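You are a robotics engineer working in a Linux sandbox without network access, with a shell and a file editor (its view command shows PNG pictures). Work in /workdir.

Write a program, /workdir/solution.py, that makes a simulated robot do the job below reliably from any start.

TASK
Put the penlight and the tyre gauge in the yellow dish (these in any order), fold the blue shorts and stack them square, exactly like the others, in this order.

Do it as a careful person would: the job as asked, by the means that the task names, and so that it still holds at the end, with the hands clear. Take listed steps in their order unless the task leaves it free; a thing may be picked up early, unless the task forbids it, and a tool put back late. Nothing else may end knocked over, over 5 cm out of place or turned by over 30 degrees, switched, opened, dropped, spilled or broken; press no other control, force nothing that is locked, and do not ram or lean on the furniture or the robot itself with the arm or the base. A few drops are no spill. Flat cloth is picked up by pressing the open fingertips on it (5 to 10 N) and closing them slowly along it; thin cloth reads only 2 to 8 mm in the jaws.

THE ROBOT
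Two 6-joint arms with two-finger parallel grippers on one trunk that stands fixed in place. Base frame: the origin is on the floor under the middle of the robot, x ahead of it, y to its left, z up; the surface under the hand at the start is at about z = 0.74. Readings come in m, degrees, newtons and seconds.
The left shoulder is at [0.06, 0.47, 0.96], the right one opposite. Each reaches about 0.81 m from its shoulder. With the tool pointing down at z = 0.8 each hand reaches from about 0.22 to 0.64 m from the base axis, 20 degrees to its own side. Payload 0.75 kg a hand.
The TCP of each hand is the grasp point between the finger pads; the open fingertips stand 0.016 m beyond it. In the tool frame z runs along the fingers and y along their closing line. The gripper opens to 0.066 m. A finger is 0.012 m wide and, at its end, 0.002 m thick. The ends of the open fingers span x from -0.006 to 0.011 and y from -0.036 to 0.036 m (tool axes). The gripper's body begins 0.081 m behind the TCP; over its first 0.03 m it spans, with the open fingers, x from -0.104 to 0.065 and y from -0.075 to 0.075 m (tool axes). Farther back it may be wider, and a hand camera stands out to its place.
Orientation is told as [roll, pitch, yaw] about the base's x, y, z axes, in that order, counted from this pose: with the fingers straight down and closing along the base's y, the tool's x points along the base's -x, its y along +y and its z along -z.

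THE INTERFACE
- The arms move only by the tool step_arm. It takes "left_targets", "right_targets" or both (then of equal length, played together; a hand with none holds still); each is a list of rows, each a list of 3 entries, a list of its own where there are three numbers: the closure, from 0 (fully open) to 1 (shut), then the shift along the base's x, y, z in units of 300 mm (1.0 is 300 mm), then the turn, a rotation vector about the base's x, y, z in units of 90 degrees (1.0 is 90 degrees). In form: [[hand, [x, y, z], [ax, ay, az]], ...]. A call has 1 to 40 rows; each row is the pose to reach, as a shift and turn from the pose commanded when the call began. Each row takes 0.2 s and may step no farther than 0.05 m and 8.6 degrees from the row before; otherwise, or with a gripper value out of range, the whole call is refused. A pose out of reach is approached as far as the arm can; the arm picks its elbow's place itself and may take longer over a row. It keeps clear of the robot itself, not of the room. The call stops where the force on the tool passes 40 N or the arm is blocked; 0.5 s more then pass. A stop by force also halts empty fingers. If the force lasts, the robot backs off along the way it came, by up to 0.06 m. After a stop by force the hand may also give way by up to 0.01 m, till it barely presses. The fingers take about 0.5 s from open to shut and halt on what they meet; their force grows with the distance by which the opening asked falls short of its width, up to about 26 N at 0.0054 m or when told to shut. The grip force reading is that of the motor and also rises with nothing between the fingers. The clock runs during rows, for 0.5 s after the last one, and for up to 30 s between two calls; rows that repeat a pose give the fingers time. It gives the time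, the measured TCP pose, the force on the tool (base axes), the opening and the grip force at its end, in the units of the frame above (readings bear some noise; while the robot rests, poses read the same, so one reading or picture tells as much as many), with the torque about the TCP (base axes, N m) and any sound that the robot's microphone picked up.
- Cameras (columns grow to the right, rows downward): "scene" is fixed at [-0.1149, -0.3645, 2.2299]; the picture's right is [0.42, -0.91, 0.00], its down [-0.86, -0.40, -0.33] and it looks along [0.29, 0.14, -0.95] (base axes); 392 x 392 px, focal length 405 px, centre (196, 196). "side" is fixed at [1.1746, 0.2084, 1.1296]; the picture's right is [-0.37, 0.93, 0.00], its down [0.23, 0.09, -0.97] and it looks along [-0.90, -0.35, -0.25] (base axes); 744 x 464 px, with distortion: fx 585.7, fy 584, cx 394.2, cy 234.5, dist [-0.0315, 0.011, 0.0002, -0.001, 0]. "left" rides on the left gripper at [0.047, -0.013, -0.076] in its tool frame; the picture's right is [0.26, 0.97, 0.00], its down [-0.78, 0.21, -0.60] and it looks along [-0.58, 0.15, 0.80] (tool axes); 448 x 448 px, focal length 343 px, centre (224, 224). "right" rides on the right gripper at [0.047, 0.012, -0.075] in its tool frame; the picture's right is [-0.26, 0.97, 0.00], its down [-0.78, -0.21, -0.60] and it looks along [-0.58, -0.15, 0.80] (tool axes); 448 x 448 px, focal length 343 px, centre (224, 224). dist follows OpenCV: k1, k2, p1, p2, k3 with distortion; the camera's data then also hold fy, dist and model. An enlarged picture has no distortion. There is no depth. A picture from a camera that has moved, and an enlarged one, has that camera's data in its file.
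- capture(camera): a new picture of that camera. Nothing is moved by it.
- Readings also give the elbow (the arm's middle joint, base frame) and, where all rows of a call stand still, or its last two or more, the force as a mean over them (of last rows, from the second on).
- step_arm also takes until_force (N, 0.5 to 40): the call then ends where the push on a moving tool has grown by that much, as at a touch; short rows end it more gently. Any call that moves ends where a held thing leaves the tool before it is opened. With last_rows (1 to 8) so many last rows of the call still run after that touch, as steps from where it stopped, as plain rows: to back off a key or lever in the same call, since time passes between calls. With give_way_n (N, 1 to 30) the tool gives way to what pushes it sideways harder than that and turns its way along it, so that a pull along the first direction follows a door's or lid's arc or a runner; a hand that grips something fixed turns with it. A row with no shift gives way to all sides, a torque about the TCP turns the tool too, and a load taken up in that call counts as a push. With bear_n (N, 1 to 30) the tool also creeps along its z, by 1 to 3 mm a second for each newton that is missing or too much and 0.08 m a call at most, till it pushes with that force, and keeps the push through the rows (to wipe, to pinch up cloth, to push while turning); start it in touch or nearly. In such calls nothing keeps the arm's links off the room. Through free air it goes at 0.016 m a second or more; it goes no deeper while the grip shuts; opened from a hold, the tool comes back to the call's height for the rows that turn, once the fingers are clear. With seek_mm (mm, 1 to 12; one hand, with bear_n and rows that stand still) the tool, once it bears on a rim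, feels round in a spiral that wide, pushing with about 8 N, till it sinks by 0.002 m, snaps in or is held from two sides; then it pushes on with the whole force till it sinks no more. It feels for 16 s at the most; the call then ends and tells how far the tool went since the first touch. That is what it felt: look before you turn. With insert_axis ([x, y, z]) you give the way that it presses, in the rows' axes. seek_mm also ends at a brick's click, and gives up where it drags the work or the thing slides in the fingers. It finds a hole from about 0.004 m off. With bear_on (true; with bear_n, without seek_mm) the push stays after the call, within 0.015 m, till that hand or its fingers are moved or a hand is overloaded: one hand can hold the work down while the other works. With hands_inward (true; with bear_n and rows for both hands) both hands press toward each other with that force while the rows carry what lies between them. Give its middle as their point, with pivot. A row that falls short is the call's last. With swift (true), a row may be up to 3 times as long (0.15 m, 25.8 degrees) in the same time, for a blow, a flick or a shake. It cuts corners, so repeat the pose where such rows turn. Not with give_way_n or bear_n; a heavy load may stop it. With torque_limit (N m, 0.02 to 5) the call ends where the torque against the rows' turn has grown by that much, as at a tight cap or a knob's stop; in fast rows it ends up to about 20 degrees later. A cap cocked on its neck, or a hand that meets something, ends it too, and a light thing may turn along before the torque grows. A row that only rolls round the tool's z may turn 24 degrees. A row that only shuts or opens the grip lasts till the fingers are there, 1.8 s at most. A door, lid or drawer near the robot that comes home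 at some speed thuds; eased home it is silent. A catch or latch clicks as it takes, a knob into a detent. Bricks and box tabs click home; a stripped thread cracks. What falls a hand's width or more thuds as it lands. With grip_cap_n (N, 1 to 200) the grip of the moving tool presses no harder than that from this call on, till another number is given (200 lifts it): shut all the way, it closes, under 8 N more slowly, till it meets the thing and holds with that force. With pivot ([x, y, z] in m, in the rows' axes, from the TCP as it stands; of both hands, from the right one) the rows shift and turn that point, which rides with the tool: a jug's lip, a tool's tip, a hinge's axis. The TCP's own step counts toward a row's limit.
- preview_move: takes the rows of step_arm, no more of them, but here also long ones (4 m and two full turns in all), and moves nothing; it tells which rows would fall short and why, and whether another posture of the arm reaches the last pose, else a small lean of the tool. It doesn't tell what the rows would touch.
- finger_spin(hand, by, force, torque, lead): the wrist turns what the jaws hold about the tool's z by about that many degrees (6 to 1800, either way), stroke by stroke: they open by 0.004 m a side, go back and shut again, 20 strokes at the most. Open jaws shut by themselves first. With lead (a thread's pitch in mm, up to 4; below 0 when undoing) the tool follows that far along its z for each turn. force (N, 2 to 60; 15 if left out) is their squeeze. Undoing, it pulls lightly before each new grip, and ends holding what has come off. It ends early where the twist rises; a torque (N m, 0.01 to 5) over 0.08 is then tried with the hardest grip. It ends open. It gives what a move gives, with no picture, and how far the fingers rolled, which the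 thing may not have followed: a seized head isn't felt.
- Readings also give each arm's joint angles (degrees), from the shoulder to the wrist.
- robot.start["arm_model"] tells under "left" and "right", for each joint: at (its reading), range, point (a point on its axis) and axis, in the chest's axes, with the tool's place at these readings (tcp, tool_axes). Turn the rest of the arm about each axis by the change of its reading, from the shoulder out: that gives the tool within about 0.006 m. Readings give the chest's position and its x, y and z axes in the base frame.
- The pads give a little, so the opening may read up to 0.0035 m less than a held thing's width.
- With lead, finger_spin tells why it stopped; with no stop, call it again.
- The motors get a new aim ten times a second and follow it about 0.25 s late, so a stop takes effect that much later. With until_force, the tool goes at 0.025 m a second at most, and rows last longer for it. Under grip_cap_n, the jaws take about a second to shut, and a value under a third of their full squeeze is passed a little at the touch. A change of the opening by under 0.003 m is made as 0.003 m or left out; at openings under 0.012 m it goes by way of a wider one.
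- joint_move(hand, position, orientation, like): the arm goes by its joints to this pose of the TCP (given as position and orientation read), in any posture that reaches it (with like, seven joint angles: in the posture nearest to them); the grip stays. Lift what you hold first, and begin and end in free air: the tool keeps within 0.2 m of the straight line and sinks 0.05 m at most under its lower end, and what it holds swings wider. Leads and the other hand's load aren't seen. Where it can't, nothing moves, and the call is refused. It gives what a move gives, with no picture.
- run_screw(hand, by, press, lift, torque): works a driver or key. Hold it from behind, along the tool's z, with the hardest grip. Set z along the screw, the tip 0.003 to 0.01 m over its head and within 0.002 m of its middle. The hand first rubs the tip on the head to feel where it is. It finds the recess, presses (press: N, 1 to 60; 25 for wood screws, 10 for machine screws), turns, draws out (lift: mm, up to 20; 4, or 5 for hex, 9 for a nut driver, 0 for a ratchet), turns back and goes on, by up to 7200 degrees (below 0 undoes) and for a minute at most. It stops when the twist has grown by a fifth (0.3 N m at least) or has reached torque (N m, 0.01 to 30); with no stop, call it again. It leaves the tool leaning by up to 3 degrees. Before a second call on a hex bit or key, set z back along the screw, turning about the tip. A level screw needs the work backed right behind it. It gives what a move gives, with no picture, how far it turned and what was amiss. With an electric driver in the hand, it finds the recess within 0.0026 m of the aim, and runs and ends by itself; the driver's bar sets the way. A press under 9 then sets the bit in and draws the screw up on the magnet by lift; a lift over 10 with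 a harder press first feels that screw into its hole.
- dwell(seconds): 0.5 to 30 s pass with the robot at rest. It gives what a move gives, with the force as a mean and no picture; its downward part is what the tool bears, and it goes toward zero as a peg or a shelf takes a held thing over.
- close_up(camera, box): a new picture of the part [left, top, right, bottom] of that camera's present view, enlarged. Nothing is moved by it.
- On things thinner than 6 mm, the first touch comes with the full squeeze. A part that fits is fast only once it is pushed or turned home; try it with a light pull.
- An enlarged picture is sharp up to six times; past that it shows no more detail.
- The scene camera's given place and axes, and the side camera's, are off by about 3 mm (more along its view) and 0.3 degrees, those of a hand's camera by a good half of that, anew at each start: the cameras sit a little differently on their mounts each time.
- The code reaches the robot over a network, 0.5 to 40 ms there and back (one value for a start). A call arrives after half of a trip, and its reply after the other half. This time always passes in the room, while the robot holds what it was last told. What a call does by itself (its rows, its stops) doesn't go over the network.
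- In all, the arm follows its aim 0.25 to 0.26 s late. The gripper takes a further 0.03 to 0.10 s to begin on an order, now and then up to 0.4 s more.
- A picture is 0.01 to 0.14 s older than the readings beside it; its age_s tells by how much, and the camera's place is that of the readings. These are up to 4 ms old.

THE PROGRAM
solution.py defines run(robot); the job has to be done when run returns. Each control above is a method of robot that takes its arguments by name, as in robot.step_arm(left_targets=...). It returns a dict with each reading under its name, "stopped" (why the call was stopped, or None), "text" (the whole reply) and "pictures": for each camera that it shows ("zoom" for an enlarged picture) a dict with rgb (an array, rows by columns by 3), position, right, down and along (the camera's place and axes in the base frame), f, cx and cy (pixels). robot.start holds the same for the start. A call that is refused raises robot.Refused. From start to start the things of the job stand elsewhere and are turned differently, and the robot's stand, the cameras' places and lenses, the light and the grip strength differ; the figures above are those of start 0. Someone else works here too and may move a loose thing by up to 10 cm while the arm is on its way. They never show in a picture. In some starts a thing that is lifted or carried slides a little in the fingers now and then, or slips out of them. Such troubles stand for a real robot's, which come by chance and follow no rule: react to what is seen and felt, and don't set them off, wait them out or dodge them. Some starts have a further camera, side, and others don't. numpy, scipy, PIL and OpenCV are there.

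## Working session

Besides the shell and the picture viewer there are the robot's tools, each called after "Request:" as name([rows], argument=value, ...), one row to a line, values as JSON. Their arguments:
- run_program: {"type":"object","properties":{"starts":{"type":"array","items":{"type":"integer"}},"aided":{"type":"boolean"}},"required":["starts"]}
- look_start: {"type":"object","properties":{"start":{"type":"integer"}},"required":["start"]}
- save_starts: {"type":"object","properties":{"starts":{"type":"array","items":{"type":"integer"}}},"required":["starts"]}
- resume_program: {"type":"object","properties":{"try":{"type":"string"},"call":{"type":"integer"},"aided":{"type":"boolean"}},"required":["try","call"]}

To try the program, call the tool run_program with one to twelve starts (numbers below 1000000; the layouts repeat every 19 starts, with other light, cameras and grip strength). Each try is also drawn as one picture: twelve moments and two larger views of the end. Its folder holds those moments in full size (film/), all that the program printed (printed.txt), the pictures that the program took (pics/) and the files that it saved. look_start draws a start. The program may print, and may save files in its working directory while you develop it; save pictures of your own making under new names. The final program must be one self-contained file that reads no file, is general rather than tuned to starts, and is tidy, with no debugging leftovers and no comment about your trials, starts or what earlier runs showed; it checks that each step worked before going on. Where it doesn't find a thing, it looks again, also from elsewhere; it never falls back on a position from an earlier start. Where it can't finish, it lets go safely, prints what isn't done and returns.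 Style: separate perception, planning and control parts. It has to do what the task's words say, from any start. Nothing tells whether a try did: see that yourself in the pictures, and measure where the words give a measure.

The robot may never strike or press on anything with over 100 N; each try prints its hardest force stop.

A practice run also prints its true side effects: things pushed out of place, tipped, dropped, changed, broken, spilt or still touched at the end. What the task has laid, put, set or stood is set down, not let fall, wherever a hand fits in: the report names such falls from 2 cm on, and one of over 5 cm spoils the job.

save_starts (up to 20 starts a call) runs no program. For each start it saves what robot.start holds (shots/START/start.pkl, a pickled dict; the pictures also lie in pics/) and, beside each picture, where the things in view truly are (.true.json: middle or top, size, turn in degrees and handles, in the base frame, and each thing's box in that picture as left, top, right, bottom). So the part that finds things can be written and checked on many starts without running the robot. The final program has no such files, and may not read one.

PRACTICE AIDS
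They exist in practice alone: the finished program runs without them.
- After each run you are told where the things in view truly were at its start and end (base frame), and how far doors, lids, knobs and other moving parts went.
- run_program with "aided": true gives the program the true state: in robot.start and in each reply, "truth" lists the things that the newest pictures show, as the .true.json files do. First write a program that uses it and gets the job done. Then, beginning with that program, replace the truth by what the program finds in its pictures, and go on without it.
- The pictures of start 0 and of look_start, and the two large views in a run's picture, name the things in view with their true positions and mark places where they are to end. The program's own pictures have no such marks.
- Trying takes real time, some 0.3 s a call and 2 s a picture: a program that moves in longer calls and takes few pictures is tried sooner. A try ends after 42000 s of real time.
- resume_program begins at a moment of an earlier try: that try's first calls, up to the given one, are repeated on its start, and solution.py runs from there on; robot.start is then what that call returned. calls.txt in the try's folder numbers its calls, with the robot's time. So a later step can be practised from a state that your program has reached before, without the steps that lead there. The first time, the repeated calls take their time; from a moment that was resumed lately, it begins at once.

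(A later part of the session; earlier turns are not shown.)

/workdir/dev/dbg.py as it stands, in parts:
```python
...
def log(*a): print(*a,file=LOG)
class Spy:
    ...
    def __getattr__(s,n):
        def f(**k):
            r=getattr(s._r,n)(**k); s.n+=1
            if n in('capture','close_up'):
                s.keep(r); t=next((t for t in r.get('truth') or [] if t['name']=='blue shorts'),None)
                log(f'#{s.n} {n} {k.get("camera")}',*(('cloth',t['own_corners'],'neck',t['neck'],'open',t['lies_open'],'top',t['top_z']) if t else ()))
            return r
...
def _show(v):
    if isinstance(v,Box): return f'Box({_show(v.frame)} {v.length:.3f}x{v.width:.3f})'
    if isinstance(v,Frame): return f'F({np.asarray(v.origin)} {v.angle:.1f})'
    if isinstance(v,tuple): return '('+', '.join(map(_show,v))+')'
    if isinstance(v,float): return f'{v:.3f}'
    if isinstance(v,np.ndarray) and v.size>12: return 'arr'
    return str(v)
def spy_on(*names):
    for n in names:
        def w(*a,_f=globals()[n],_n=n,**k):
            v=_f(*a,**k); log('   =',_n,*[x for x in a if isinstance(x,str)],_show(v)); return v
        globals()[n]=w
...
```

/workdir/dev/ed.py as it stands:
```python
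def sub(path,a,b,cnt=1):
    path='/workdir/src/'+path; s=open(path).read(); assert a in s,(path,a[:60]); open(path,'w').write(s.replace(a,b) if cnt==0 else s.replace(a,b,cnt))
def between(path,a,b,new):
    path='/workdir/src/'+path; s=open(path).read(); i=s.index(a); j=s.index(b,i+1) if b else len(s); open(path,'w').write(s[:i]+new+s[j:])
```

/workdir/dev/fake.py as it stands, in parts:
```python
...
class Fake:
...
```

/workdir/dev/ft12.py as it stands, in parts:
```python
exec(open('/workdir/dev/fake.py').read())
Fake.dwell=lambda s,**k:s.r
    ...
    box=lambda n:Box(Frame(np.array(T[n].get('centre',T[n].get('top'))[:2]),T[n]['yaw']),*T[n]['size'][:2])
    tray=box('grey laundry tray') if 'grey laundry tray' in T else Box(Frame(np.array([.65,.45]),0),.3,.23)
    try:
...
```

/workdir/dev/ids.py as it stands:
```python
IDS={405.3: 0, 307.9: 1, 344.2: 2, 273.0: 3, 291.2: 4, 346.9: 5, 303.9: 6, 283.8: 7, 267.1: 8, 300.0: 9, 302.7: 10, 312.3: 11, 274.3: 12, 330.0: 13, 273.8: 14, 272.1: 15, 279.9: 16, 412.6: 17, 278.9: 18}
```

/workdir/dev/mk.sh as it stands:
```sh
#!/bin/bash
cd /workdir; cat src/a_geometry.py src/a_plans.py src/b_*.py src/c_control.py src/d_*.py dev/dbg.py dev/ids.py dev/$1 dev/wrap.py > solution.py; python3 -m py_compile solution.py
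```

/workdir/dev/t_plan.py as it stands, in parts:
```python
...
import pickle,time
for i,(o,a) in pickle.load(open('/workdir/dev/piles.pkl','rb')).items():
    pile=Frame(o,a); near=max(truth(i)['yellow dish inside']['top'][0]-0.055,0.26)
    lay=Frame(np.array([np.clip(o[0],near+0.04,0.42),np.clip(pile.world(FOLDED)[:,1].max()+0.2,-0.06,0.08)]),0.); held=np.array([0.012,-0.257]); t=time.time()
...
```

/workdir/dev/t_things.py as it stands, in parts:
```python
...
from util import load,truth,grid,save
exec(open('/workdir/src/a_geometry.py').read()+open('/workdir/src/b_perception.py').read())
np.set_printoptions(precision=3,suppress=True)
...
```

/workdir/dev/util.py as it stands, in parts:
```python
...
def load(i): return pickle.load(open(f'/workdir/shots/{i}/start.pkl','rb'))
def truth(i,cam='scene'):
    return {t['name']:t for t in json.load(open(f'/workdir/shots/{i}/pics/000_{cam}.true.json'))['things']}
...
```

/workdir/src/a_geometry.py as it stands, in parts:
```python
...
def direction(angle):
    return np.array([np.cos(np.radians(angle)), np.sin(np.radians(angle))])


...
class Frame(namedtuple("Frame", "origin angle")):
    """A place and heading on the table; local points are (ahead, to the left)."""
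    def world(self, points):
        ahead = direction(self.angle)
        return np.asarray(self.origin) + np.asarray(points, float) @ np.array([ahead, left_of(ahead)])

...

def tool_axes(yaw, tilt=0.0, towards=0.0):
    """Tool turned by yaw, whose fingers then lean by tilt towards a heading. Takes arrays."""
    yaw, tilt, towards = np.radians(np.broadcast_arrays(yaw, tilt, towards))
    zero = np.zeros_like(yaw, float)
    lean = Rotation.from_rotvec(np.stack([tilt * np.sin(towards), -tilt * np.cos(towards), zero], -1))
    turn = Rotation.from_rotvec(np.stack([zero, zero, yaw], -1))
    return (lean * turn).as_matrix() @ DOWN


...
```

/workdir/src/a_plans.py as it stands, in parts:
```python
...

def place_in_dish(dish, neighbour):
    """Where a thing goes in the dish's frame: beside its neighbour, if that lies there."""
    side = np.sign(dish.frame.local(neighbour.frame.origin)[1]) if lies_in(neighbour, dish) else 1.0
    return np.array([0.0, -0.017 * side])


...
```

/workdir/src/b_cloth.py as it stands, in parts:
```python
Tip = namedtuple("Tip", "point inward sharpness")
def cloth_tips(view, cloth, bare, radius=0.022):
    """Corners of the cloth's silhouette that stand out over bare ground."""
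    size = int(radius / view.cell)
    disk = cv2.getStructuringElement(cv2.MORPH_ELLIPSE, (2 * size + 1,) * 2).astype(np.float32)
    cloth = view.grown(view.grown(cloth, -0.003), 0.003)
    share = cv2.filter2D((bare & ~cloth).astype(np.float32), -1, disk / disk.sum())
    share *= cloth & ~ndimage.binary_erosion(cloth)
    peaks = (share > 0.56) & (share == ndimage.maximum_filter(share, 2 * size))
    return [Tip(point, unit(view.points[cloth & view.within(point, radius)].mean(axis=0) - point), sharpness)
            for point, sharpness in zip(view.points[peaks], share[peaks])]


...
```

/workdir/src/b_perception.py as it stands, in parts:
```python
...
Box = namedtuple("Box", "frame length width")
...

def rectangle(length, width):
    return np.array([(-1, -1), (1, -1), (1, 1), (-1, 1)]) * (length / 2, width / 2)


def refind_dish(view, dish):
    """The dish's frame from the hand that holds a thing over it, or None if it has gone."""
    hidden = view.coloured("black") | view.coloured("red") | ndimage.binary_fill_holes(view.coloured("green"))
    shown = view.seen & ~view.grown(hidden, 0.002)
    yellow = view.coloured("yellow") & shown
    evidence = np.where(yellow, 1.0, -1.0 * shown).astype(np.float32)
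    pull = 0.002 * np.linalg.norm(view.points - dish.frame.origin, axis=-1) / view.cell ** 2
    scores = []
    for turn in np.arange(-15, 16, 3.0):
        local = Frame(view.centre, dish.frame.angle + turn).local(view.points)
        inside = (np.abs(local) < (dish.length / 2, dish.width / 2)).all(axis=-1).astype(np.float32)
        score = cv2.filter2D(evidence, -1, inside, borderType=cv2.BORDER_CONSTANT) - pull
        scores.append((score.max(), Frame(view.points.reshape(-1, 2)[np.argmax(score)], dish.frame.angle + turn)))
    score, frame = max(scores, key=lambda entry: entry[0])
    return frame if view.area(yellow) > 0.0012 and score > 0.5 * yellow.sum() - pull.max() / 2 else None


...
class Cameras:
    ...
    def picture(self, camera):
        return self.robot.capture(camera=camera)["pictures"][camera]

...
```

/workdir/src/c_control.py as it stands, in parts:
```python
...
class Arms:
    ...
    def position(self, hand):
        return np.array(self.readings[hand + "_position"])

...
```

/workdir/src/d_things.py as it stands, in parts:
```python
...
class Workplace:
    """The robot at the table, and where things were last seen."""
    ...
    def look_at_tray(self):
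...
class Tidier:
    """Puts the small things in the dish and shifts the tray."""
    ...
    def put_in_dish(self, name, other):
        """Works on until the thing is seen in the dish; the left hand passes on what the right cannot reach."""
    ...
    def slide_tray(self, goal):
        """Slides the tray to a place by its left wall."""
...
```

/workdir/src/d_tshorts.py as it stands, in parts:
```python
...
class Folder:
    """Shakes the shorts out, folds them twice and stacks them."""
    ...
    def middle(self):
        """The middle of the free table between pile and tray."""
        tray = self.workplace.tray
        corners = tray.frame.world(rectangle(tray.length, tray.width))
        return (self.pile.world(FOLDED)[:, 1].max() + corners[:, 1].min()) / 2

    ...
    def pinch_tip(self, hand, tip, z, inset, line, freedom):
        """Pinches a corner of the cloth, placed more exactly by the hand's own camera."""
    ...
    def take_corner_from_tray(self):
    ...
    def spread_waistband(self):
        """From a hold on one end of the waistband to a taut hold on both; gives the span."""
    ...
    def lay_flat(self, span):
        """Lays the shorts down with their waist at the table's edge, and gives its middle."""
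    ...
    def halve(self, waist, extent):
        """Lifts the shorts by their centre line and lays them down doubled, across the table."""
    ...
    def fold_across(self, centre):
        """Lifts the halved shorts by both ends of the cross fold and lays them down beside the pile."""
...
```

```bash
cd /workdir && python3 - <<'EOF'
exec(open('/workdir/dev/ed.py').read())
sub('b_cloth.py','peaks = (share > 0.56) &','peaks = (share > 0.53) & (share < 0.8) &')
EOF
cat > dev/e13.py <<'EOF'
spy_on('tip_near','inner_hem_corners','fit_garment','plan_tow')
def main(r):
    w=Workplace(r); t=Tidier(w); log('TABLE',w.table,w.warmth); home=w.look_at_tray()
    t.put_in_dish('penlight','tyre gauge'); t.put_in_dish('tyre gauge','penlight')
    goal=tray_aside(w.table,w.look_at_tray())
    if goal is not None: t.slide_tray(goal)
    f=Folder(w); log('STAGE corner'); f.take_corner_from_tray(); span=f.spread_waistband(); log('SPAN',span)
    waist,extent=f.lay_flat(span); log('STAGE flat',waist,extent); c=f.halve(waist,extent); log('STAGE halved')
    x=f.fold_across(c); log('STAGE packed',x); f.tow(*x); log('STAGE towed',f.pile)
    if 'side' in r.start['pictures']: w.cameras.picture('side')
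EOF
python3 - <<'EOF'
exec(open('/workdir/dev/ed.py').read())
sub('a_plans.py','def place_in_dish','''def tray_aside(table, tray):
    """Where the tray must stand to leave both hands room for the shorts, or None if it does already."""
    sides = tray.frame.world(rectangle(tray.length, tray.width))[:, 1]
    shift = min(0.29 - sides.min(), table.left - 0.02 - sides.max())
    return tray.frame.origin + (0, shift) if shift > 0.07 else None


def place_in_dish''')
sub('a_geometry.py','def tool_axes','''def rectangle(length, width):
    return np.array([(-1, -1), (1, -1), (1, 1), (-1, 1)]) * (length / 2, width / 2)


def tool_axes''')
between('b_perception.py','def rectangle','def refind_dish','')
s=open('/workdir/dev/dbg.py').read()
s=s.replace("t['own_corners'],'neck',t['neck']","np.array(t['own_corners']).round(3).tolist(),'neck',t['neck']").replace("if t else ()))","if t and k.get('camera') in('scene',) and t['own_corners']!=s.last else ())); s.last=t['own_corners'] if t and k.get('camera')=='scene' else s.last").replace("s.n=0","s.n=0; s.last=None").replace("v.size>12: return 'arr'","v.size>12: return 'arr'\n    if isinstance(v,np.ndarray): return str(v.round(3).tolist())")
open('/workdir/dev/dbg.py','w').write(s)
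EOF
dev/mk.sh e13.py; cat > dev/ft13.py <<'EOF'
exec(open('/workdir/dev/fake.py').read())
import pickle; PILES=pickle.load(open('/workdir/dev/piles.pkl','rb'))
TR={2:(.665,.421,-2),4:(.6,.48,8),8:(.64,.48,0),13:(.645,.47,-6)}
for i in range(19):
    f=Fake(i); r=Spy(f); log('=====',i); T=truth(i); w=Workplace(r); w.last_seen['dish']=np.array(T['yellow dish inside']['top'][:2])
    t=T.get('grey laundry tray'); t=(*t['centre'][:2],t['yaw']) if t else TR[i]; tray=Box(Frame(np.array(t[:2]),t[2]),.3,.23); g=tray_aside(w.table,tray)
    if g is not None: tray=tray._replace(frame=Frame(g,t[2]))
    w.tray=tray; F=Folder(w); F.pile=Frame(*PILES[i]); a=w.arms
    tip_near=lambda v,p:Tip(p,None,1)
    try:
        F.pinch_tip('left',Tip(tray.frame.world((-0.05,0.105)),np.array([0,-1.]),1),0.747,0.026,t[2]+90,10)
        F.second_corner=lambda:Tip(a.position('left')[:2]+(0.115,-0.075),direction(160),1); w.hands.stretch=lambda l:{0.38:0.335,0.45:0.41,0.28:0.245}[l]
        span=F.spread_waistband(); waist,ext=F.lay_flat(span)
        F.hems_from_above=lambda g:g.world([(0,.015),(0,-.015)]); inner_hem_corners=lambda v,c,g:None; run_end=lambda v,m,s,way,l:{0.08:0.056,0.15:0.1,0.18:0.137}[l]
        c=F.halve(waist,ext); F.look_at_halved=lambda c:(None,None,Frame(c+(-0.135,0.22),-90.),0)
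        x=F.fold_across(c); F.tow(*x); e=''
    except Exception as ex: import traceback; e=repr(ex)+str([l.name for l in traceback.extract_tb(ex.__traceback__)][1:3])
    print(i,round(f.t),g,round(F.middle(),2),waist.origin,round(ext,2),c,e)
EOF
python3 dev/ft13.py 2>&1 | grep -v Warn; grep -B1 "BAD\|=====" /tmp/fk/log.txt | grep -A1 "=====\|^#" | grep -B1 "BAD\|=====" | grep -v "^--\|close_up"| cut -c1-190 | head -60
```

```text
0 95 [0.542 0.337] -0.13 [ 0.267 -0.07 ] 0.36 [ 0.407 -0.07 ] Setback('the left hand does not reach [0.74 0.06 1.04]')['fold_across', 'carry']
1 95 None 0.14 [0.26 0.08] 0.36 [0.4   0.112] Setback('the right hand does not reach [ 0.73 -0.04  1.04]')['fold_across', 'carry']
2 121 None 0.04 [0.363 0.037] 0.32 [0.503 0.003] 
3 117 [0.509 0.429] -0.06 [ 0.26 -0.06] 0.36 [ 0.4  -0.06] 
4 96 None 0.03 [0.315 0.033] 0.36 [0.455 0.033] Setback('the left hand does not reach [0.74 0.06 1.04]')['fold_across', 'carry']
5 116 None 0.12 [0.26 0.08] 0.36 [0.4   0.112] 
6 98 [0.485 0.408] -0.04 [ 0.26  -0.041] 0.36 [ 0.4   -0.041] Setback('the left hand does not reach [0.74 0.06 1.04]')['fold_across', 'carry']
7 96 [0.621 0.434] -0.05 [ 0.311 -0.048] 0.36 [ 0.451 -0.048] Setback('the left hand does not reach [0.74 0.06 1.04]')['fold_across', 'carry']
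8 121 None 0.08 [0.367 0.08 ] 0.3 [ 0.507 -0.003] 
9 118 None 0.1 [0.26 0.08] 0.36 [0.4   0.098] 
10 100 None -0.07 [ 0.295 -0.07 ] 0.36 [ 0.435 -0.07 ] Setback('the left hand does not reach [0.74 0.06 1.04]')['fold_across', 'carry']
11 94 [0.516 0.391] -0.05 [ 0.26  -0.051] 0.36 [ 0.4   -0.051] Setback('the left hand does not reach [0.74 0.06 1.04]')['fold_across', 'carry']
12 122 None 0.01 [0.263 0.011] 0.36 [0.403 0.011] 
13 97 None 0.11 [0.359 0.08 ] 0.3 [0.499 0.008] Setback('the right hand does not reach [ 0.74 -0.04  1.04]')['fold_across', 'carry']
14 117 [0.498 0.386] -0.06 [ 0.263 -0.062] 0.36 [ 0.403 -0.062] 
15 120 None 0.05 [0.315 0.05 ] 0.36 [0.455 0.05 ] 
16 122 [0.566 0.454] -0.03 [ 0.279 -0.029] 0.36 [ 0.419 -0.029] 
17 98 [0.56 0.41] -0.01 [ 0.26  -0.009] 0.36 [ 0.4   -0.009] Setback('the left hand does not reach [0.74 0.06 1.04]')['fold_across', 'carry']
18 94 [0.469 0.354] -0.12 [ 0.26 -0.07] 0.36 [ 0.4  -0.07] Setback('the left hand does not reach [0.74 0.06 1.04]')['fold_across', 'carry']
===== 0
#44 [75.1 rt1] halve<<module> | l [0.287 0.135 0.768] e[0 0 0] F[  0 -10  12] o0.003 g25 y-90 t20 | r [ 0.287 -0.275  0.768] e[0 0 0] F[ 0 10 12] o0.003 g25 y-90 t20
    >> BAD {'right': -4}
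#46 [76.7 rt1] withdraw<release | l [0.266 0.135 0.844] e[0 0 0] F[  0 -10  12] o0.045 g25 y-90 t20 | r [ 0.266 -0.275  0.844] e[0 0 0] F[ 0 10 12] o0.045 g25 y-90 t20
    >> BAD {'right': -12}
#54 [94.7 rt1] fold_across<<module> | l [ 0.492 -0.002  1.06 ] e[0 0 0] F[  0 -10  12] o0.003 g25 y-105 t35 | r [ 0.492 -0.234  1.06 ] e[0 0 0] F[ 0 10 12] o0.003 g25 y-90 t0
===== 1
#32 [61.6 rt2] hover<take_hems | r [0.416 0.078 0.807] e[0 0 0] F[ 0 10 12] o0.066 g25 y15 t36
    >> BAD {'gap': -13}
#54 [95.1 rt2] fold_across<<module> | l [0.485 0.18  1.06 ] e[0 0 0] F[  0 -10  12] o0.003 g25 y-90 t5 | r [ 0.485 -0.052  1.06 ] e[0 0 0] F[ 0 10 12] o0.003 g25 y-50 t25
===== 2
#32 [63.6 rt3] hover<take_hems | r [0.471 0.036 0.807] e[0 0 0] F[ 0 10 12] o0.066 g25 y5 t36
    >> BAD {'gap': -20}
===== 3
#44 [74.3 rt5] halve<<module> | l [0.28  0.145 0.768] e[0 0 0] F[  0 -10  12] o0.003 g25 y-90 t20 | r [ 0.28  -0.265  0.768] e[0 0 0] F[ 0 10 12] o0.003 g25 y-90 t20
    >> BAD {'right': -6}
#46 [75.9 rt5] withdraw<release | l [0.259 0.145 0.844] e[0 0 0] F[  0 -10  12] o0.045 g25 y-90 t20 | r [ 0.259 -0.265  0.844] e[0 0 0] F[ 0 10 12] o0.045 g25 y-90 t20
    >> BAD {'right': -10}
===== 4
#32 [62.6 rt6] hover<take_hems | r [0.476 0.032 0.808] e[0 0 0] F[ 0 10 12] o0.066 g25 y5 t32
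    >> BAD {'gap': -16}
#54 [96.1 rt6] fold_across<<module> | l [0.54  0.101 1.06 ] e[0 0 0] F[  0 -10  12] o0.003 g25 y-90 t25 | r [ 0.54  -0.131  1.06 ] e[0 0 0] F[ 0 10 12] o0.003 g25 y-75 t25
===== 5
#32 [61.6 rt7] hover<take_hems | r [0.416 0.078 0.807] e[0 0 0] F[ 0 10 12] o0.066 g25 y15 t36
    >> BAD {'gap': -13}
===== 6
#44 [73.9 rt9] halve<<module> | l [0.28  0.164 0.768] e[0 0 0] F[  0 -10  12] o0.003 g25 y-90 t20 | r [ 0.28  -0.246  0.768] e[0 0 0] F[ 0 10 12] o0.003 g25 y-90 t25
    >> BAD {'right': -9}
#46 [75.5 rt9] withdraw<release | l [0.259 0.164 0.844] e[0 0 0] F[  0 -10  12] o0.045 g25 y-90 t20 | r [ 0.255 -0.246  0.842] e[0 0 0] F[ 0 10 12] o0.045 g25 y-90 t25
    >> BAD {'right': -3}
#55 [97.6 rt9] fold_across<<module> | l [0.485 0.027 1.06 ] e[0 0 0] F[  0 -10  12] o0.003 g25 y-90 t30 | r [ 0.485 -0.205  1.06 ] e[0 0 0] F[ 0 10 12] o0.003 g25 y-90 t0
===== 7
#54 [95.7 rt10] fold_across<<module> | l [0.536 0.02  1.06 ] e[0 0 0] F[  0 -10  12] o0.003 g25 y-95 t40 | r [ 0.536 -0.212  1.06 ] e[0 0 0] F[ 0 10 12] o0.003 g25 y-90 t10
===== 8
#58 [105.1 rt12] withdraw<release | l [0.64  0.114 0.831] e[0 0 0] F[  0 -10  12] o0.045 g25 y-86 t50
    >> BAD {'left': -2}
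#59 [110.6 rt12] park<tow | l [0.11 0.73 1.  ] e[0 0 0] F[  0 -10  12] o0.045 g25 y45 t0
    >> BAD {'left': -1}
===== 9
#32 [61.6 rt12] hover<take_hems | r [0.416 0.078 0.807] e[0 0 0] F[ 0 10 12] o0.066 g25 y15 t36
    >> BAD {'gap': -13}
===== 10
#44 [76.1 rt14] halve<<module> | l [0.315 0.135 0.768] e[0 0 0] F[  0 -10  12] o0.003 g25 y-90 t20 | r [ 0.315 -0.275  0.768] e[0 0 0] F[ 0 10 12] o0.003 g25 y-90 t25
    >> BAD {'right': -6}
#46 [77.7 rt14] withdraw<release | l [0.294 0.135 0.844] e[0 0 0] F[  0 -10  12] o0.045 g25 y-90 t20 | r [ 0.29  -0.275  0.842] e[0 0 0] F[ 0 10 12] o0.045 g25 y-90 t25
    >> BAD {'right': -12}
#47 [86.2 rt14] park<halve | l [0.126 0.727 0.996] e[0 0 0] F[  0 -10  12] o0.045 g25 y42 t1 | r [ 0.123 -0.725  0.996] e[0 0 0] F[ 0 10 12] o0.045 g25 y-37 t1
    >> BAD {'right': -8}
#55 [100.2 rt14] fold_across<<module> | l [ 0.52  -0.002  1.06 ] e[0 0 0] F[  0 -10  12] o0.003 g25 y-105 t40 | r [ 0.52  -0.234  1.06 ] e[0 0 0] F[ 0 10 12] o0.003 g25 y-90 t5
===== 11
#44 [74.7 rt15] halve<<module> | l [0.28  0.154 0.768] e[0 0 0] F[  0 -10  12] o0.003 g25 y-90 t20 | r [ 0.28  -0.256  0.768] e[0 0 0] F[ 0 10 12] o0.003 g25 y-90 t20
    >> BAD {'right': -6}
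#46 [76.3 rt15] withdraw<release | l [0.259 0.154 0.844] e[0 0 0] F[  0 -10  12] o0.045 g25 y-90 t20 | r [ 0.259 -0.256  0.844] e[0 0 0] F[ 0 10 12] o0.045 g25 y-90 t20
    >> BAD {'right': -9}
#54 [94.1 rt15] fold_across<<module> | l [0.485 0.017 1.06 ] e[0 0 0] F[  0 -10  12] o0.003 g25 y-90 t30 | r [ 0.485 -0.215  1.06 ] e[0 0 0] F[ 0 10 12] o0.003 g25 y-90 tnan
===== 12
#44 [75.1 rt16] halve<<module> | l [0.283 0.216 0.768] e[0 0 0] F[  0 -10  12] o0.003 g25 y-90 t20 | r [ 0.283 -0.194  0.768] e[0 0 0] F[ 0 10 12] o0.003 g25 y-90 t25
    >> BAD {'right': -11}
#46 [76.7 rt16] withdraw<release | l [0.262 0.216 0.844] e[0 0 0] F[  0 -10  12] o0.045 g25 y-90 t20 | r [ 0.258 -0.194  0.842] e[0 0 0] F[ 0 10 12] o0.045 g25 y-90 t25
    >> BAD {'right': -4}
```

```bash
cd /workdir && ls -la src dev | head -100 && wc -l src/*.py && cat dev/mk.sh
```

```text
dev:
total 184
drwxr-xr-x  2 agent agent 4096 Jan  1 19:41 .
drwxr-xr-x 11 agent agent 4096 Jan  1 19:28 ..
-rw-r--r--  1 agent agent 2914 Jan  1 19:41 dbg.py
-rw-r--r--  1 agent agent  944 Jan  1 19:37 ds_c.py
-rw-r--r--  1 agent agent  667 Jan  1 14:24 e1.py
-rw-r--r--  1 agent agent 1323 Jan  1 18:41 e10.py
-rw-r--r--  1 agent agent 3225 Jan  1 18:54 e11.py
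-rw-r--r--  1 agent agent  418 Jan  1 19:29 e12.py
-rw-r--r--  1 agent agent  705 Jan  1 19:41 e13.py
-rw-r--r--  1 agent agent  932 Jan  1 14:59 e2.py
-rw-r--r--  1 agent agent  769 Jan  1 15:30 e3.py
-rw-r--r--  1 agent agent 1960 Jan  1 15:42 e4.py
-rw-r--r--  1 agent agent 1466 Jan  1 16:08 e5.py
-rw-r--r--  1 agent agent 2932 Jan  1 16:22 e6.py
-rw-r--r--  1 agent agent 4400 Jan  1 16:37 e7.py
-rw-r--r--  1 agent agent 5648 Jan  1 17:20 e8.py
-rw-r--r--  1 agent agent 2744 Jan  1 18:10 e9.py
-rw-r--r--  1 agent agent  343 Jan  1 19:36 ed.py
-rw-r--r--  1 agent agent 2242 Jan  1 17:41 fake.py
-rw-r--r--  1 agent agent  498 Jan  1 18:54 ft11.py
-rw-r--r--  1 agent agent  969 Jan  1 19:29 ft12.py
-rw-r--r--  1 agent agent 1491 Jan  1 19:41 ft13.py
-rw-r--r--  1 agent agent  859 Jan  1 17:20 ft8.py
-rw-r--r--  1 agent agent  318 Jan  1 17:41 ft9.py
-rw-r--r--  1 agent agent  204 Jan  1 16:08 ids.py
-rw-r--r--  1 agent agent 1162 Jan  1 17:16 kin_test.py
-rw-r--r--  1 agent agent 1235 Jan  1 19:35 lib.py
-rw-r--r--  1 agent agent 9995 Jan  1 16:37 lib0.py
-rw-r--r--  1 agent agent  864 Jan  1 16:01 mark.py
-rwxr-xr-x  1 agent agent  191 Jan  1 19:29 mk.sh
-rw-r--r--  1 agent agent 1444 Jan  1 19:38 piles.pkl
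-rw-r--r--  1 agent agent  989 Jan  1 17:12 rows.py
-rw-r--r--  1 agent agent 1135 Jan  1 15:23 show.py
-rw-r--r--  1 agent agent  962 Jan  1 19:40 t_c.py
-rw-r--r--  1 agent agent 1394 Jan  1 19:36 t_dish.py
-rw-r--r--  1 agent agent  694 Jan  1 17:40 t_pile.py
-rw-r--r--  1 agent agent  632 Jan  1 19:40 t_plan.py
-rw-r--r--  1 agent agent 1143 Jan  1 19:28 t_things.py
-rw-r--r--  1 agent agent 1671 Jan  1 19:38 t_tow.py
-rw-r--r--  1 agent agent 1714 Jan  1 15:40 util.py
-rw-r--r--  1 agent agent  155 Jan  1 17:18 wrap.py

src:
total 80
drwxr-xr-x  2 agent agent  4096 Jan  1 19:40 .
drwxr-xr-x 11 agent agent  4096 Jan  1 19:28 ..
-rw-r--r--  1 agent agent 11513 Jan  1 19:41 a_geometry.py
-rw-r--r--  1 agent agent  5540 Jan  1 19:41 a_plans.py
-rw-r--r--  1 agent agent  3240 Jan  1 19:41 b_cloth.py
-rw-r--r--  1 agent agent 10058 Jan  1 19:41 b_perception.py
-rw-r--r--  1 agent agent 10884 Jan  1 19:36 c_control.py
-rw-r--r--  1 agent agent  7904 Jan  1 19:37 d_things.py
-rw-r--r--  1 agent agent 13840 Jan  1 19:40 d_tshorts.py
  252 src/a_geometry.py
  119 src/a_plans.py
   62 src/b_cloth.py
  211 src/b_perception.py
  222 src/c_control.py
  162 src/d_things.py
  257 src/d_tshorts.py
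 1285 total
#!/bin/bash
cd /workdir; cat src/a_geometry.py src/a_plans.py src/b_*.py src/c_control.py src/d_*.py dev/dbg.py dev/ids.py dev/$1 dev/wrap.py > solution.py; python3 -m py_compile solution.py
```

```bash
cd /workdir && cat src/a_geometry.py src/a_plans.py
```

```text
"""Puts the penlight and the tyre gauge in the dish, then folds the shorts onto their pile."""
from collections import namedtuple

import cv2
import numpy as np
from scipy import ndimage, optimize
from scipy.spatial.transform import Rotation

# ----------------------------------------------------------------------------
# Geometry
# ----------------------------------------------------------------------------

TABLE = 0.74
HANDS = ("left", "right")
SIDE = {"left": 1.0, "right": -1.0}
SHOULDER = {"left": np.array([0.06, 0.47, 0.96]), "right": np.array([0.06, -0.47, 0.96])}
UPPER_ARM, FOREARM, WRIST = 0.306, 0.300, 0.200
FINGERTIP = 0.016
FULL_OPENING = 0.066
DOWN = np.diag([-1.0, 1.0, -1.0])
UP = np.array([0.0, 0.0, 1.0])

# Folded shorts, from the corner where both folds meet; the waistband lies ahead and the legs' ends to the right.
FOLDED = np.array([(0, 0), (0.272, 0), (0.272, -0.19), (0.198, -0.21), (0.198, -0.30), (0.04, -0.285), (0, -0.267)])
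PILE_TOP = TABLE + 0.032
LENGTH = 0.455
# Shorts halved lengthwise, from the waist end of the fold.
HALVED = np.array([(0, 0), (0.46, 0), (0.46, 0.30), (0.27, 0.275), (0.05, 0.20), (0, 0.19)])
# A pack that is dragged by its near right corner trails like a cart with this length and heading.
TRAIL, TRAIL_HEADING = 0.23, -130.0


class Setback(Exception):
    """A step could not be done as planned."""


def unit(vector):
    vector = np.asarray(vector, float)
    return vector / max(np.linalg.norm(vector), 1e-9)


def heading(vector):
    return float(np.degrees(np.arctan2(vector[1], vector[0])))


def direction(angle):
    return np.array([np.cos(np.radians(angle)), np.sin(np.radians(angle))])


def left_of(vector):
    return np.array([-vector[1], vector[0]])


def wrapped(angle, period=360.0):
    return (angle + period / 2) % period - period / 2


def distance(a, b):
    return float(np.linalg.norm(np.asarray(a)[:2] - np.asarray(b)[:2]))


def at(point, z):
    return np.array([point[0], point[1], z], float)


def bearing(hand, point):
    """Direction in which the arm points when it reaches for this point."""
    return heading(np.asarray(point)[:2] - SHOULDER[hand][:2])


class Frame(namedtuple("Frame", "origin angle")):
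    """A place and heading on the table; local points are (ahead, to the left)."""

    def world(self, points):
        ahead = direction(self.angle)
        return np.asarray(self.origin) + np.asarray(points, float) @ np.array([ahead, left_of(ahead)])

    def local(self, points):
        ahead = direction(self.angle)
        return (np.asarray(points, float)[..., :2] - self.origin) @ np.array([ahead, left_of(ahead)]).T


def along_outline(corners, spacing=0.006):
    """Points at even spacing round a polygon."""
    return np.vstack([np.linspace(a, b, max(int(distance(a, b) / spacing), 1), endpoint=False)
                      for a, b in zip(corners, np.roll(corners, -1, axis=0))])


def rectangle(length, width):
    return np.array([(-1, -1), (1, -1), (1, 1), (-1, 1)]) * (length / 2, width / 2)


def tool_axes(yaw, tilt=0.0, towards=0.0):
    """Tool turned by yaw, whose fingers then lean by tilt towards a heading. Takes arrays."""
    yaw, tilt, towards = np.radians(np.broadcast_arrays(yaw, tilt, towards))
    zero = np.zeros_like(yaw, float)
    lean = Rotation.from_rotvec(np.stack([tilt * np.sin(towards), -tilt * np.cos(towards), zero], -1))
    turn = Rotation.from_rotvec(np.stack([zero, zero, yaw], -1))
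    return (lean * turn).as_matrix() @ DOWN


def yaw_of(axes):
    """The tool's turn about the vertical, apart from its lean."""
    _, _, z, w = Rotation.from_matrix(axes @ DOWN).as_quat()
    return wrapped(2 * np.degrees(np.arctan2(z, w)))


def angle_between(axes, other):
    trace = np.sum(axes * other, axis=(-1, -2))
    return np.degrees(np.arccos(np.clip((trace - 1) / 2, -1, 1)))


# ----------------------------------------------------------------------------
# Planning: poses that the arms can take
# ----------------------------------------------------------------------------

Goal = namedtuple("Goal", "position axes closure", defaults=(None, None, None))
Posture = namedtuple("Posture", "slack roll elbow wrist")

# Balls (x, y, z, radius in the tool frame) that enclose a gripper.
GRIPPER_BALLS = np.array([
    [0, 0, -0.01, 0.030], [0, 0, -0.05, 0.040], [0, 0.05, -0.095, 0.035], [0, -0.05, -0.095, 0.035],
    [0.04, 0, -0.095, 0.030], [-0.08, 0, -0.11, 0.040], [0, 0, -0.14, 0.050], [0, 0, -0.20, 0.050]])
BODY_CORNERS = np.array([(x, y, -0.081) for x, y in ((-0.104, 0.03), (-0.104, -0.03), (0.065, 0), (0, 0.075), (0, -0.075))])
PLATFORM_EDGE = 0.18


def posture(hand, position, axes):
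    """The arm's elbow and wrist at a tool pose, and how many degrees are left to its nearest limit."""
    wrist = np.asarray(position) - WRIST * axes[..., 2]
    offset = wrist - SHOULDER[hand]
    out, up = np.hypot(offset[..., 0], offset[..., 1]), offset[..., 2]
    stretch = np.hypot(out, up)
    cosine = (UPPER_ARM ** 2 + stretch ** 2 - FOREARM ** 2) / (2 * UPPER_ARM * stretch)
    upper = np.arctan2(out, up) - np.arccos(np.clip(cosine, -1, 1))
    fore = np.arctan2(out - UPPER_ARM * np.sin(upper), up - UPPER_ARM * np.cos(upper))
    radial = offset * [1, 1, 0] / out[..., None]
    across = np.cross(UP, radial)
    along = radial * np.sin(fore)[..., None] + UP * np.cos(fore)[..., None]
    local = np.stack([np.cross(across, along), across, along], -2) @ axes
    bend = np.degrees(np.arccos(np.clip(local[..., 2, 2], -1, 1)))
    twist = np.degrees(np.arctan2(local[..., 1, 2], local[..., 0, 2]))
    roll = np.degrees(np.arctan2(local[..., 2, 1], -local[..., 2, 0]))
    shoulder = np.degrees(upper) - 11.3
    slack = np.min([(0.603 - stretch) / 0.002, 70 - shoulder, 175 - np.degrees(fore) + shoulder,
                    126 - bend, bend - 12, 110 - np.abs(twist), 168 - np.abs(roll)], axis=0)
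    elbow = SHOULDER[hand] + UPPER_ARM * (radial * np.sin(upper)[..., None] + UP * np.cos(upper)[..., None])
    return Posture(slack, roll, elbow, wrist)


def arm_balls(hand, position, axes):
    _, _, elbow, wrist = posture(hand, position, axes)
    centres = [position + axes @ ball[:3] for ball in GRIPPER_BALLS]
    centres += [wrist + share * (elbow - wrist) for share in (0.2, 0.4, 0.6, 0.8)]
    return np.stack(centres, -2), np.append(GRIPPER_BALLS[:, 3], [0.045] * 4)


def clearance(left_position, left_axes, right_position, right_axes):
    """Free space between the arms, for each left orientation (rows) and each right one (columns)."""
    left, radii = arm_balls("left", left_position, left_axes)
    right, _ = arm_balls("right", right_position, right_axes)
    gaps = np.linalg.norm(left[:, None, :, None] - right[None, :, None, :], axis=-1)
    return (gaps - radii[:, None] - radii).min(axis=(2, 3))


SHARES = (0.2, 0.4, 0.6, 0.8)
LEANS = np.array([(0, 0)] + [(tilt, towards) for tilt in range(5, 100, 5) for towards in range(0, 360, 15)], float)


def carry_options(hand, position, yaw, lean=(0.0, 0.0), before=None):
    """Orientations that reach a position in free air, with their costs."""
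    turns = np.repeat([0.0, -15, 15, -35, 35], len(LEANS))
    leans = np.tile(LEANS, (5, 1))
    axes = tool_axes(yaw + turns, leans[:, 0], leans[:, 1])
    wanted = tool_axes(yaw, *lean)
    cost = angle_between(axes, wanted) + 0.5 * np.abs(turns)
    if before is not None:
        cost += 0.25 * angle_between(axes, before)
    slack = posture(hand, position, axes).slack
    cost += 2.0 * np.clip(7 - slack, 0, None)
    usable = (slack > 1) & (lowest_body_height(position, axes) > TABLE + 0.012)
    return axes[usable], cost[usable]


def body_corners(position, axes):
    """Corners of the gripper's body where it begins, behind the fingers."""
    return np.asarray(position)[..., None, :] + BODY_CORNERS @ np.swapaxes(axes, -1, -2)


def lowest_body_height(position, axes):
    return body_corners(position, axes)[..., 2].min(axis=-1)


def pinch_options(hand, point, line, freedom, later_turn=0.0):
    """Orientations with level fingertips on a point, closing within freedom of a line, with their costs."""
    turns, flips, tilts = (grid.ravel() for grid in np.meshgrid(
        np.arange(-freedom, freedom + 1, 5.0), (0.0, 180.0), np.arange(-48, 49, 4.0)))
    yaws = line - 90 + turns + flips
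    axes = tool_axes(yaws, tilts, yaws)
    tcp = np.asarray(point) - FINGERTIP * axes[..., 2]
    slack = np.min([posture(hand, tcp + rise * UP, axes).slack for rise in (-0.02, 0.07)], axis=0)
    cost = np.abs(turns) + 0.5 * np.abs(tilts) + 0.05 * np.abs(wrapped(yaws - bearing(hand, point)))
    cost += 1.5 * np.clip(8 - slack, 0, None)
    cost += 600 * np.clip(PLATFORM_EDGE + 0.01 - body_corners(tcp, axes)[..., 0].min(axis=-1), 0, None)
    usable = (slack > 1) & (lowest_body_height(tcp, axes) > point[2] + 0.012)
    usable &= np.abs(posture(hand, tcp, axes).roll - later_turn) < 165
    return axes[usable], cost[usable]


def choose_orientations(positions, options, gap=0.02):
    """The cheapest orientation for each hand, such that the arms keep apart."""
    for hand, (axes, _) in options.items():
        if not len(axes):
            raise Setback(f"the {hand} hand does not reach {np.round(positions[hand], 2)}")
    for stride in (1, 4, 16):
        best = {hand: np.argsort(cost)[:60 * stride:stride] for hand, (_, cost) in options.items()}
        left, right = (options[hand][0][best[hand]] for hand in HANDS)
        free = clearance(positions["left"], left, positions["right"], right)
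        cost = options["left"][1][best["left"]][:, None] + options["right"][1][best["right"]]
        cost = cost + 400 * np.clip(2 * gap - free, 0, None) + np.where(free > gap, 0, np.inf)
        if np.isfinite(cost.min()):
            row, column = np.unravel_index(np.argmin(cost), cost.shape)
            return {"left": left[row], "right": right[column]}
    raise Setback("the hands would meet")



def arc(hand, start, end):
    """Points on the way between two others, round the shoulder."""
    radii, bearings = ([measure(point) for point in (start, end)] for measure in (
        lambda point: distance(point, SHOULDER[hand]), lambda point: bearing(hand, point)))
    return [SHOULDER[hand][:2] + np.interp(share, (0, 1), radii) * direction(np.interp(share, (0, 1), bearings))
            for share in SHARES]


def poses_along(hand, start, goal, points, height):
    """Poses that lead from one pose to another by way of points, at a height at least."""
    ends = (start, goal)
    bearings = [bearing(hand, pose.position) for pose in ends]
    rolls = [posture(hand, pose.position, pose.axes).roll for pose in ends]
    turn = wrapped(yaw_of(goal.axes) - yaw_of(start.axes))
    turn += 360 * np.round((bearings[1] - bearings[0] - rolls[1] + rolls[0] - turn) / 360)
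    poses = []
    for share, point in zip(SHARES, points):
        position = at(point, max(height, np.interp(share, (0, 1), [pose.position[2] for pose in ends])))
        fingers = (1 - share) * start.axes[:, 2] + share * goal.axes[:, 2]
        lean = (np.degrees(np.arctan2(np.linalg.norm(fingers[:2]), -fingers[2])), heading(fingers))
        axes, cost = carry_options(hand, position, yaw_of(start.axes) + share * turn, lean)
        if not len(axes):
            raise Setback(f"the {hand} hand finds no way to {np.round(goal.position, 2)}")
        poses.append(Goal(position, axes[np.argmin(cost)], goal.closure))
    return poses + [goal._replace(position=at(goal.position, max(goal.position[2], height - 0.05))), goal]


# ----------------------------------------------------------------------------
# Planning: places for the rigid things
# ----------------------------------------------------------------------------

def touches(box, point, margin):
    return bool((np.abs(box.frame.local(point)) < np.array([box.length, box.width]) / 2 + margin).all())


def lies_in(thing, dish):
    ends = thing.frame.world([(-thing.length / 2, 0), (thing.length / 2, 0)])
    return all(touches(dish, end, -0.014) for end in ends)


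def picking_hand(thing):
    return "right" if distance(thing.frame.origin, SHOULDER["right"]) < 0.595 else "left"


def relay_place(table, tray, neighbour):
    """A free place near the table's edge that both hands reach."""
    places = [np.array([max(table.near + x, 0.27), y]) for x in (0.06, 0.09, 0.12) for y in np.arange(-0.1, 0.06, 0.02)]

    def cost(place):
        crowding = 0.3 * (touches(tray, place, 0.06) + touches(neighbour, place, 0.06))
        return max(distance(place, SHOULDER["left"]), distance(place, SHOULDER["right"]) + 0.02) + crowding

    return Frame(min(places, key=cost), 90.0)


def way_past(tray, start, end):
    """Points on the straight way between two others, drawn towards the robot where the tray stands in it."""
    points = [(start + share * (end - start))[:2] for share in SHARES]
    for point in points:
        while touches(tray, point, 0.05) and point[0] > 0.25:
            point[0] -= 0.01
    return points


def tray_aside(table, tray):
    """Where the tray must stand to leave both hands room for the shorts, or None if it does already."""
    sides = tray.frame.world(rectangle(tray.length, tray.width))[:, 1]
    shift = min(0.29 - sides.min(), table.left - 0.02 - sides.max())
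    return tray.frame.origin + (0, shift) if shift > 0.07 else None


def place_in_dish(dish, neighbour):
    """Where a thing goes in the dish's frame: beside its neighbour, if that lies there."""
    side = np.sign(dish.frame.local(neighbour.frame.origin)[1]) if lies_in(neighbour, dish) else 1.0
    return np.array([0.0, -0.017 * side])


# ----------------------------------------------------------------------------
# Planning: the cloth's way
# ----------------------------------------------------------------------------

FAR_REACH = 0.71


def leftmost_reach(x, reach=FAR_REACH):
    """How far to the left the right hand gets at this distance ahead."""
    return SHOULDER["right"][1] + np.sqrt(max(reach ** 2 - (x - SHOULDER["right"][0]) ** 2, 0))


def farthest_reach(y, reach=FAR_REACH):
    """How far ahead the right hand gets this far to the side."""
    return SHOULDER["right"][0] + np.sqrt(max(reach ** 2 - (y - SHOULDER["right"][1]) ** 2, 0))


def two_handed(frame, half_span, stations, yaws):
    """Places for both hands, side by side, at stations (ahead, height, lean) of a frame."""
    return [{hand: (at(frame.world((ahead, SIDE[hand] * half_span)), TABLE + height), yaws[hand] + frame.angle,
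                    (lean, frame.angle)) for hand in HANDS} for ahead, height, lean in stations]


def pleated_lay(extent):
    """Stations that lay the hanging shorts down with a pleat, so that they take up only this extent."""
    legs, pleat = 0.19, (LENGTH - extent) / 2
    return [(extent + 0.03, LENGTH + 0.02, 0), (extent + 0.02, LENGTH - 0.02, 0),
            (extent - legs - 0.04, LENGTH - legs + 0.03, 0),
            (extent - legs + pleat + 0.04, LENGTH - legs - pleat + 0.01, 0), (0.05, 0.06, 15), (-0.005, 0.03, 20)]


def towed(grip, trail, path):
    """The heading from a dragged pack's resting point to its held corner, after the corner has followed a path."""
    headings = []
    for start, end in zip([grip, *path[:-1]], path):
        pull = heading(end - start)
        headings.append(wrapped(pull - trail))
        slack = np.tan(np.radians(wrapped(trail - pull)) / 2) * np.exp(-distance(start, end) / TRAIL)
        trail = pull + 2 * np.degrees(np.arctan(slack))
    return trail, np.array(headings)


def plan_tow(pile, held, lay):
    """Where to slide the pack with both hands, and the path of its right corner from there onto the pile."""
    goal = pile.world(held)

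    def unpack(values):
        return Frame(values[:2], 100 * values[2]), np.vstack([values[3:].reshape(-1, 2), goal])

    def faults(values):
        start, path = unpack(values)
        grip = start.world(held)
        trail, pulls = towed(grip, start.angle + TRAIL_HEADING, path)
        slide = lay.local(start.origin) - (0, -held[1] / 2)
        right = [distance(point, SHOULDER["right"]) - FAR_REACH for point in (grip, *path)]
        limits = [*(np.abs(pulls) - 70) / 2, *(800 * np.array(right)),
                  800 * (distance(start.origin, SHOULDER["left"]) - FAR_REACH),
                  300 * (0.01 - pile.local(start.world(FOLDED))[:, 1].min()),
                  300 * -slide[0], 300 * (abs(slide[1]) - 0.6 * slide[0] - 0.02), abs(start.angle - 12) - 18]
        lengths = np.linalg.norm(np.diff([grip, *path], axis=0), axis=1)
        return [wrapped(trail - TRAIL_HEADING - pile.angle) / 2, *np.clip(limits, 0, None), *(3 * lengths), *pulls / 200,
                *(4 * slide)]

    guesses = [[max(lay.origin[0], min(pile.origin[0], 0.56)), lay.origin[1] - held[1] / 2, angle,
                *(goal + (0.10, 0.22)), *(goal + (0.13, 0.08)), *(goal + (0.08, 0.0))] for angle in (0.0, 0.2)]
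    return unpack(min((optimize.least_squares(faults, guess, x_scale=0.05, max_nfev=60) for guess in guesses),
                      key=lambda fit: fit.cost).x)
```

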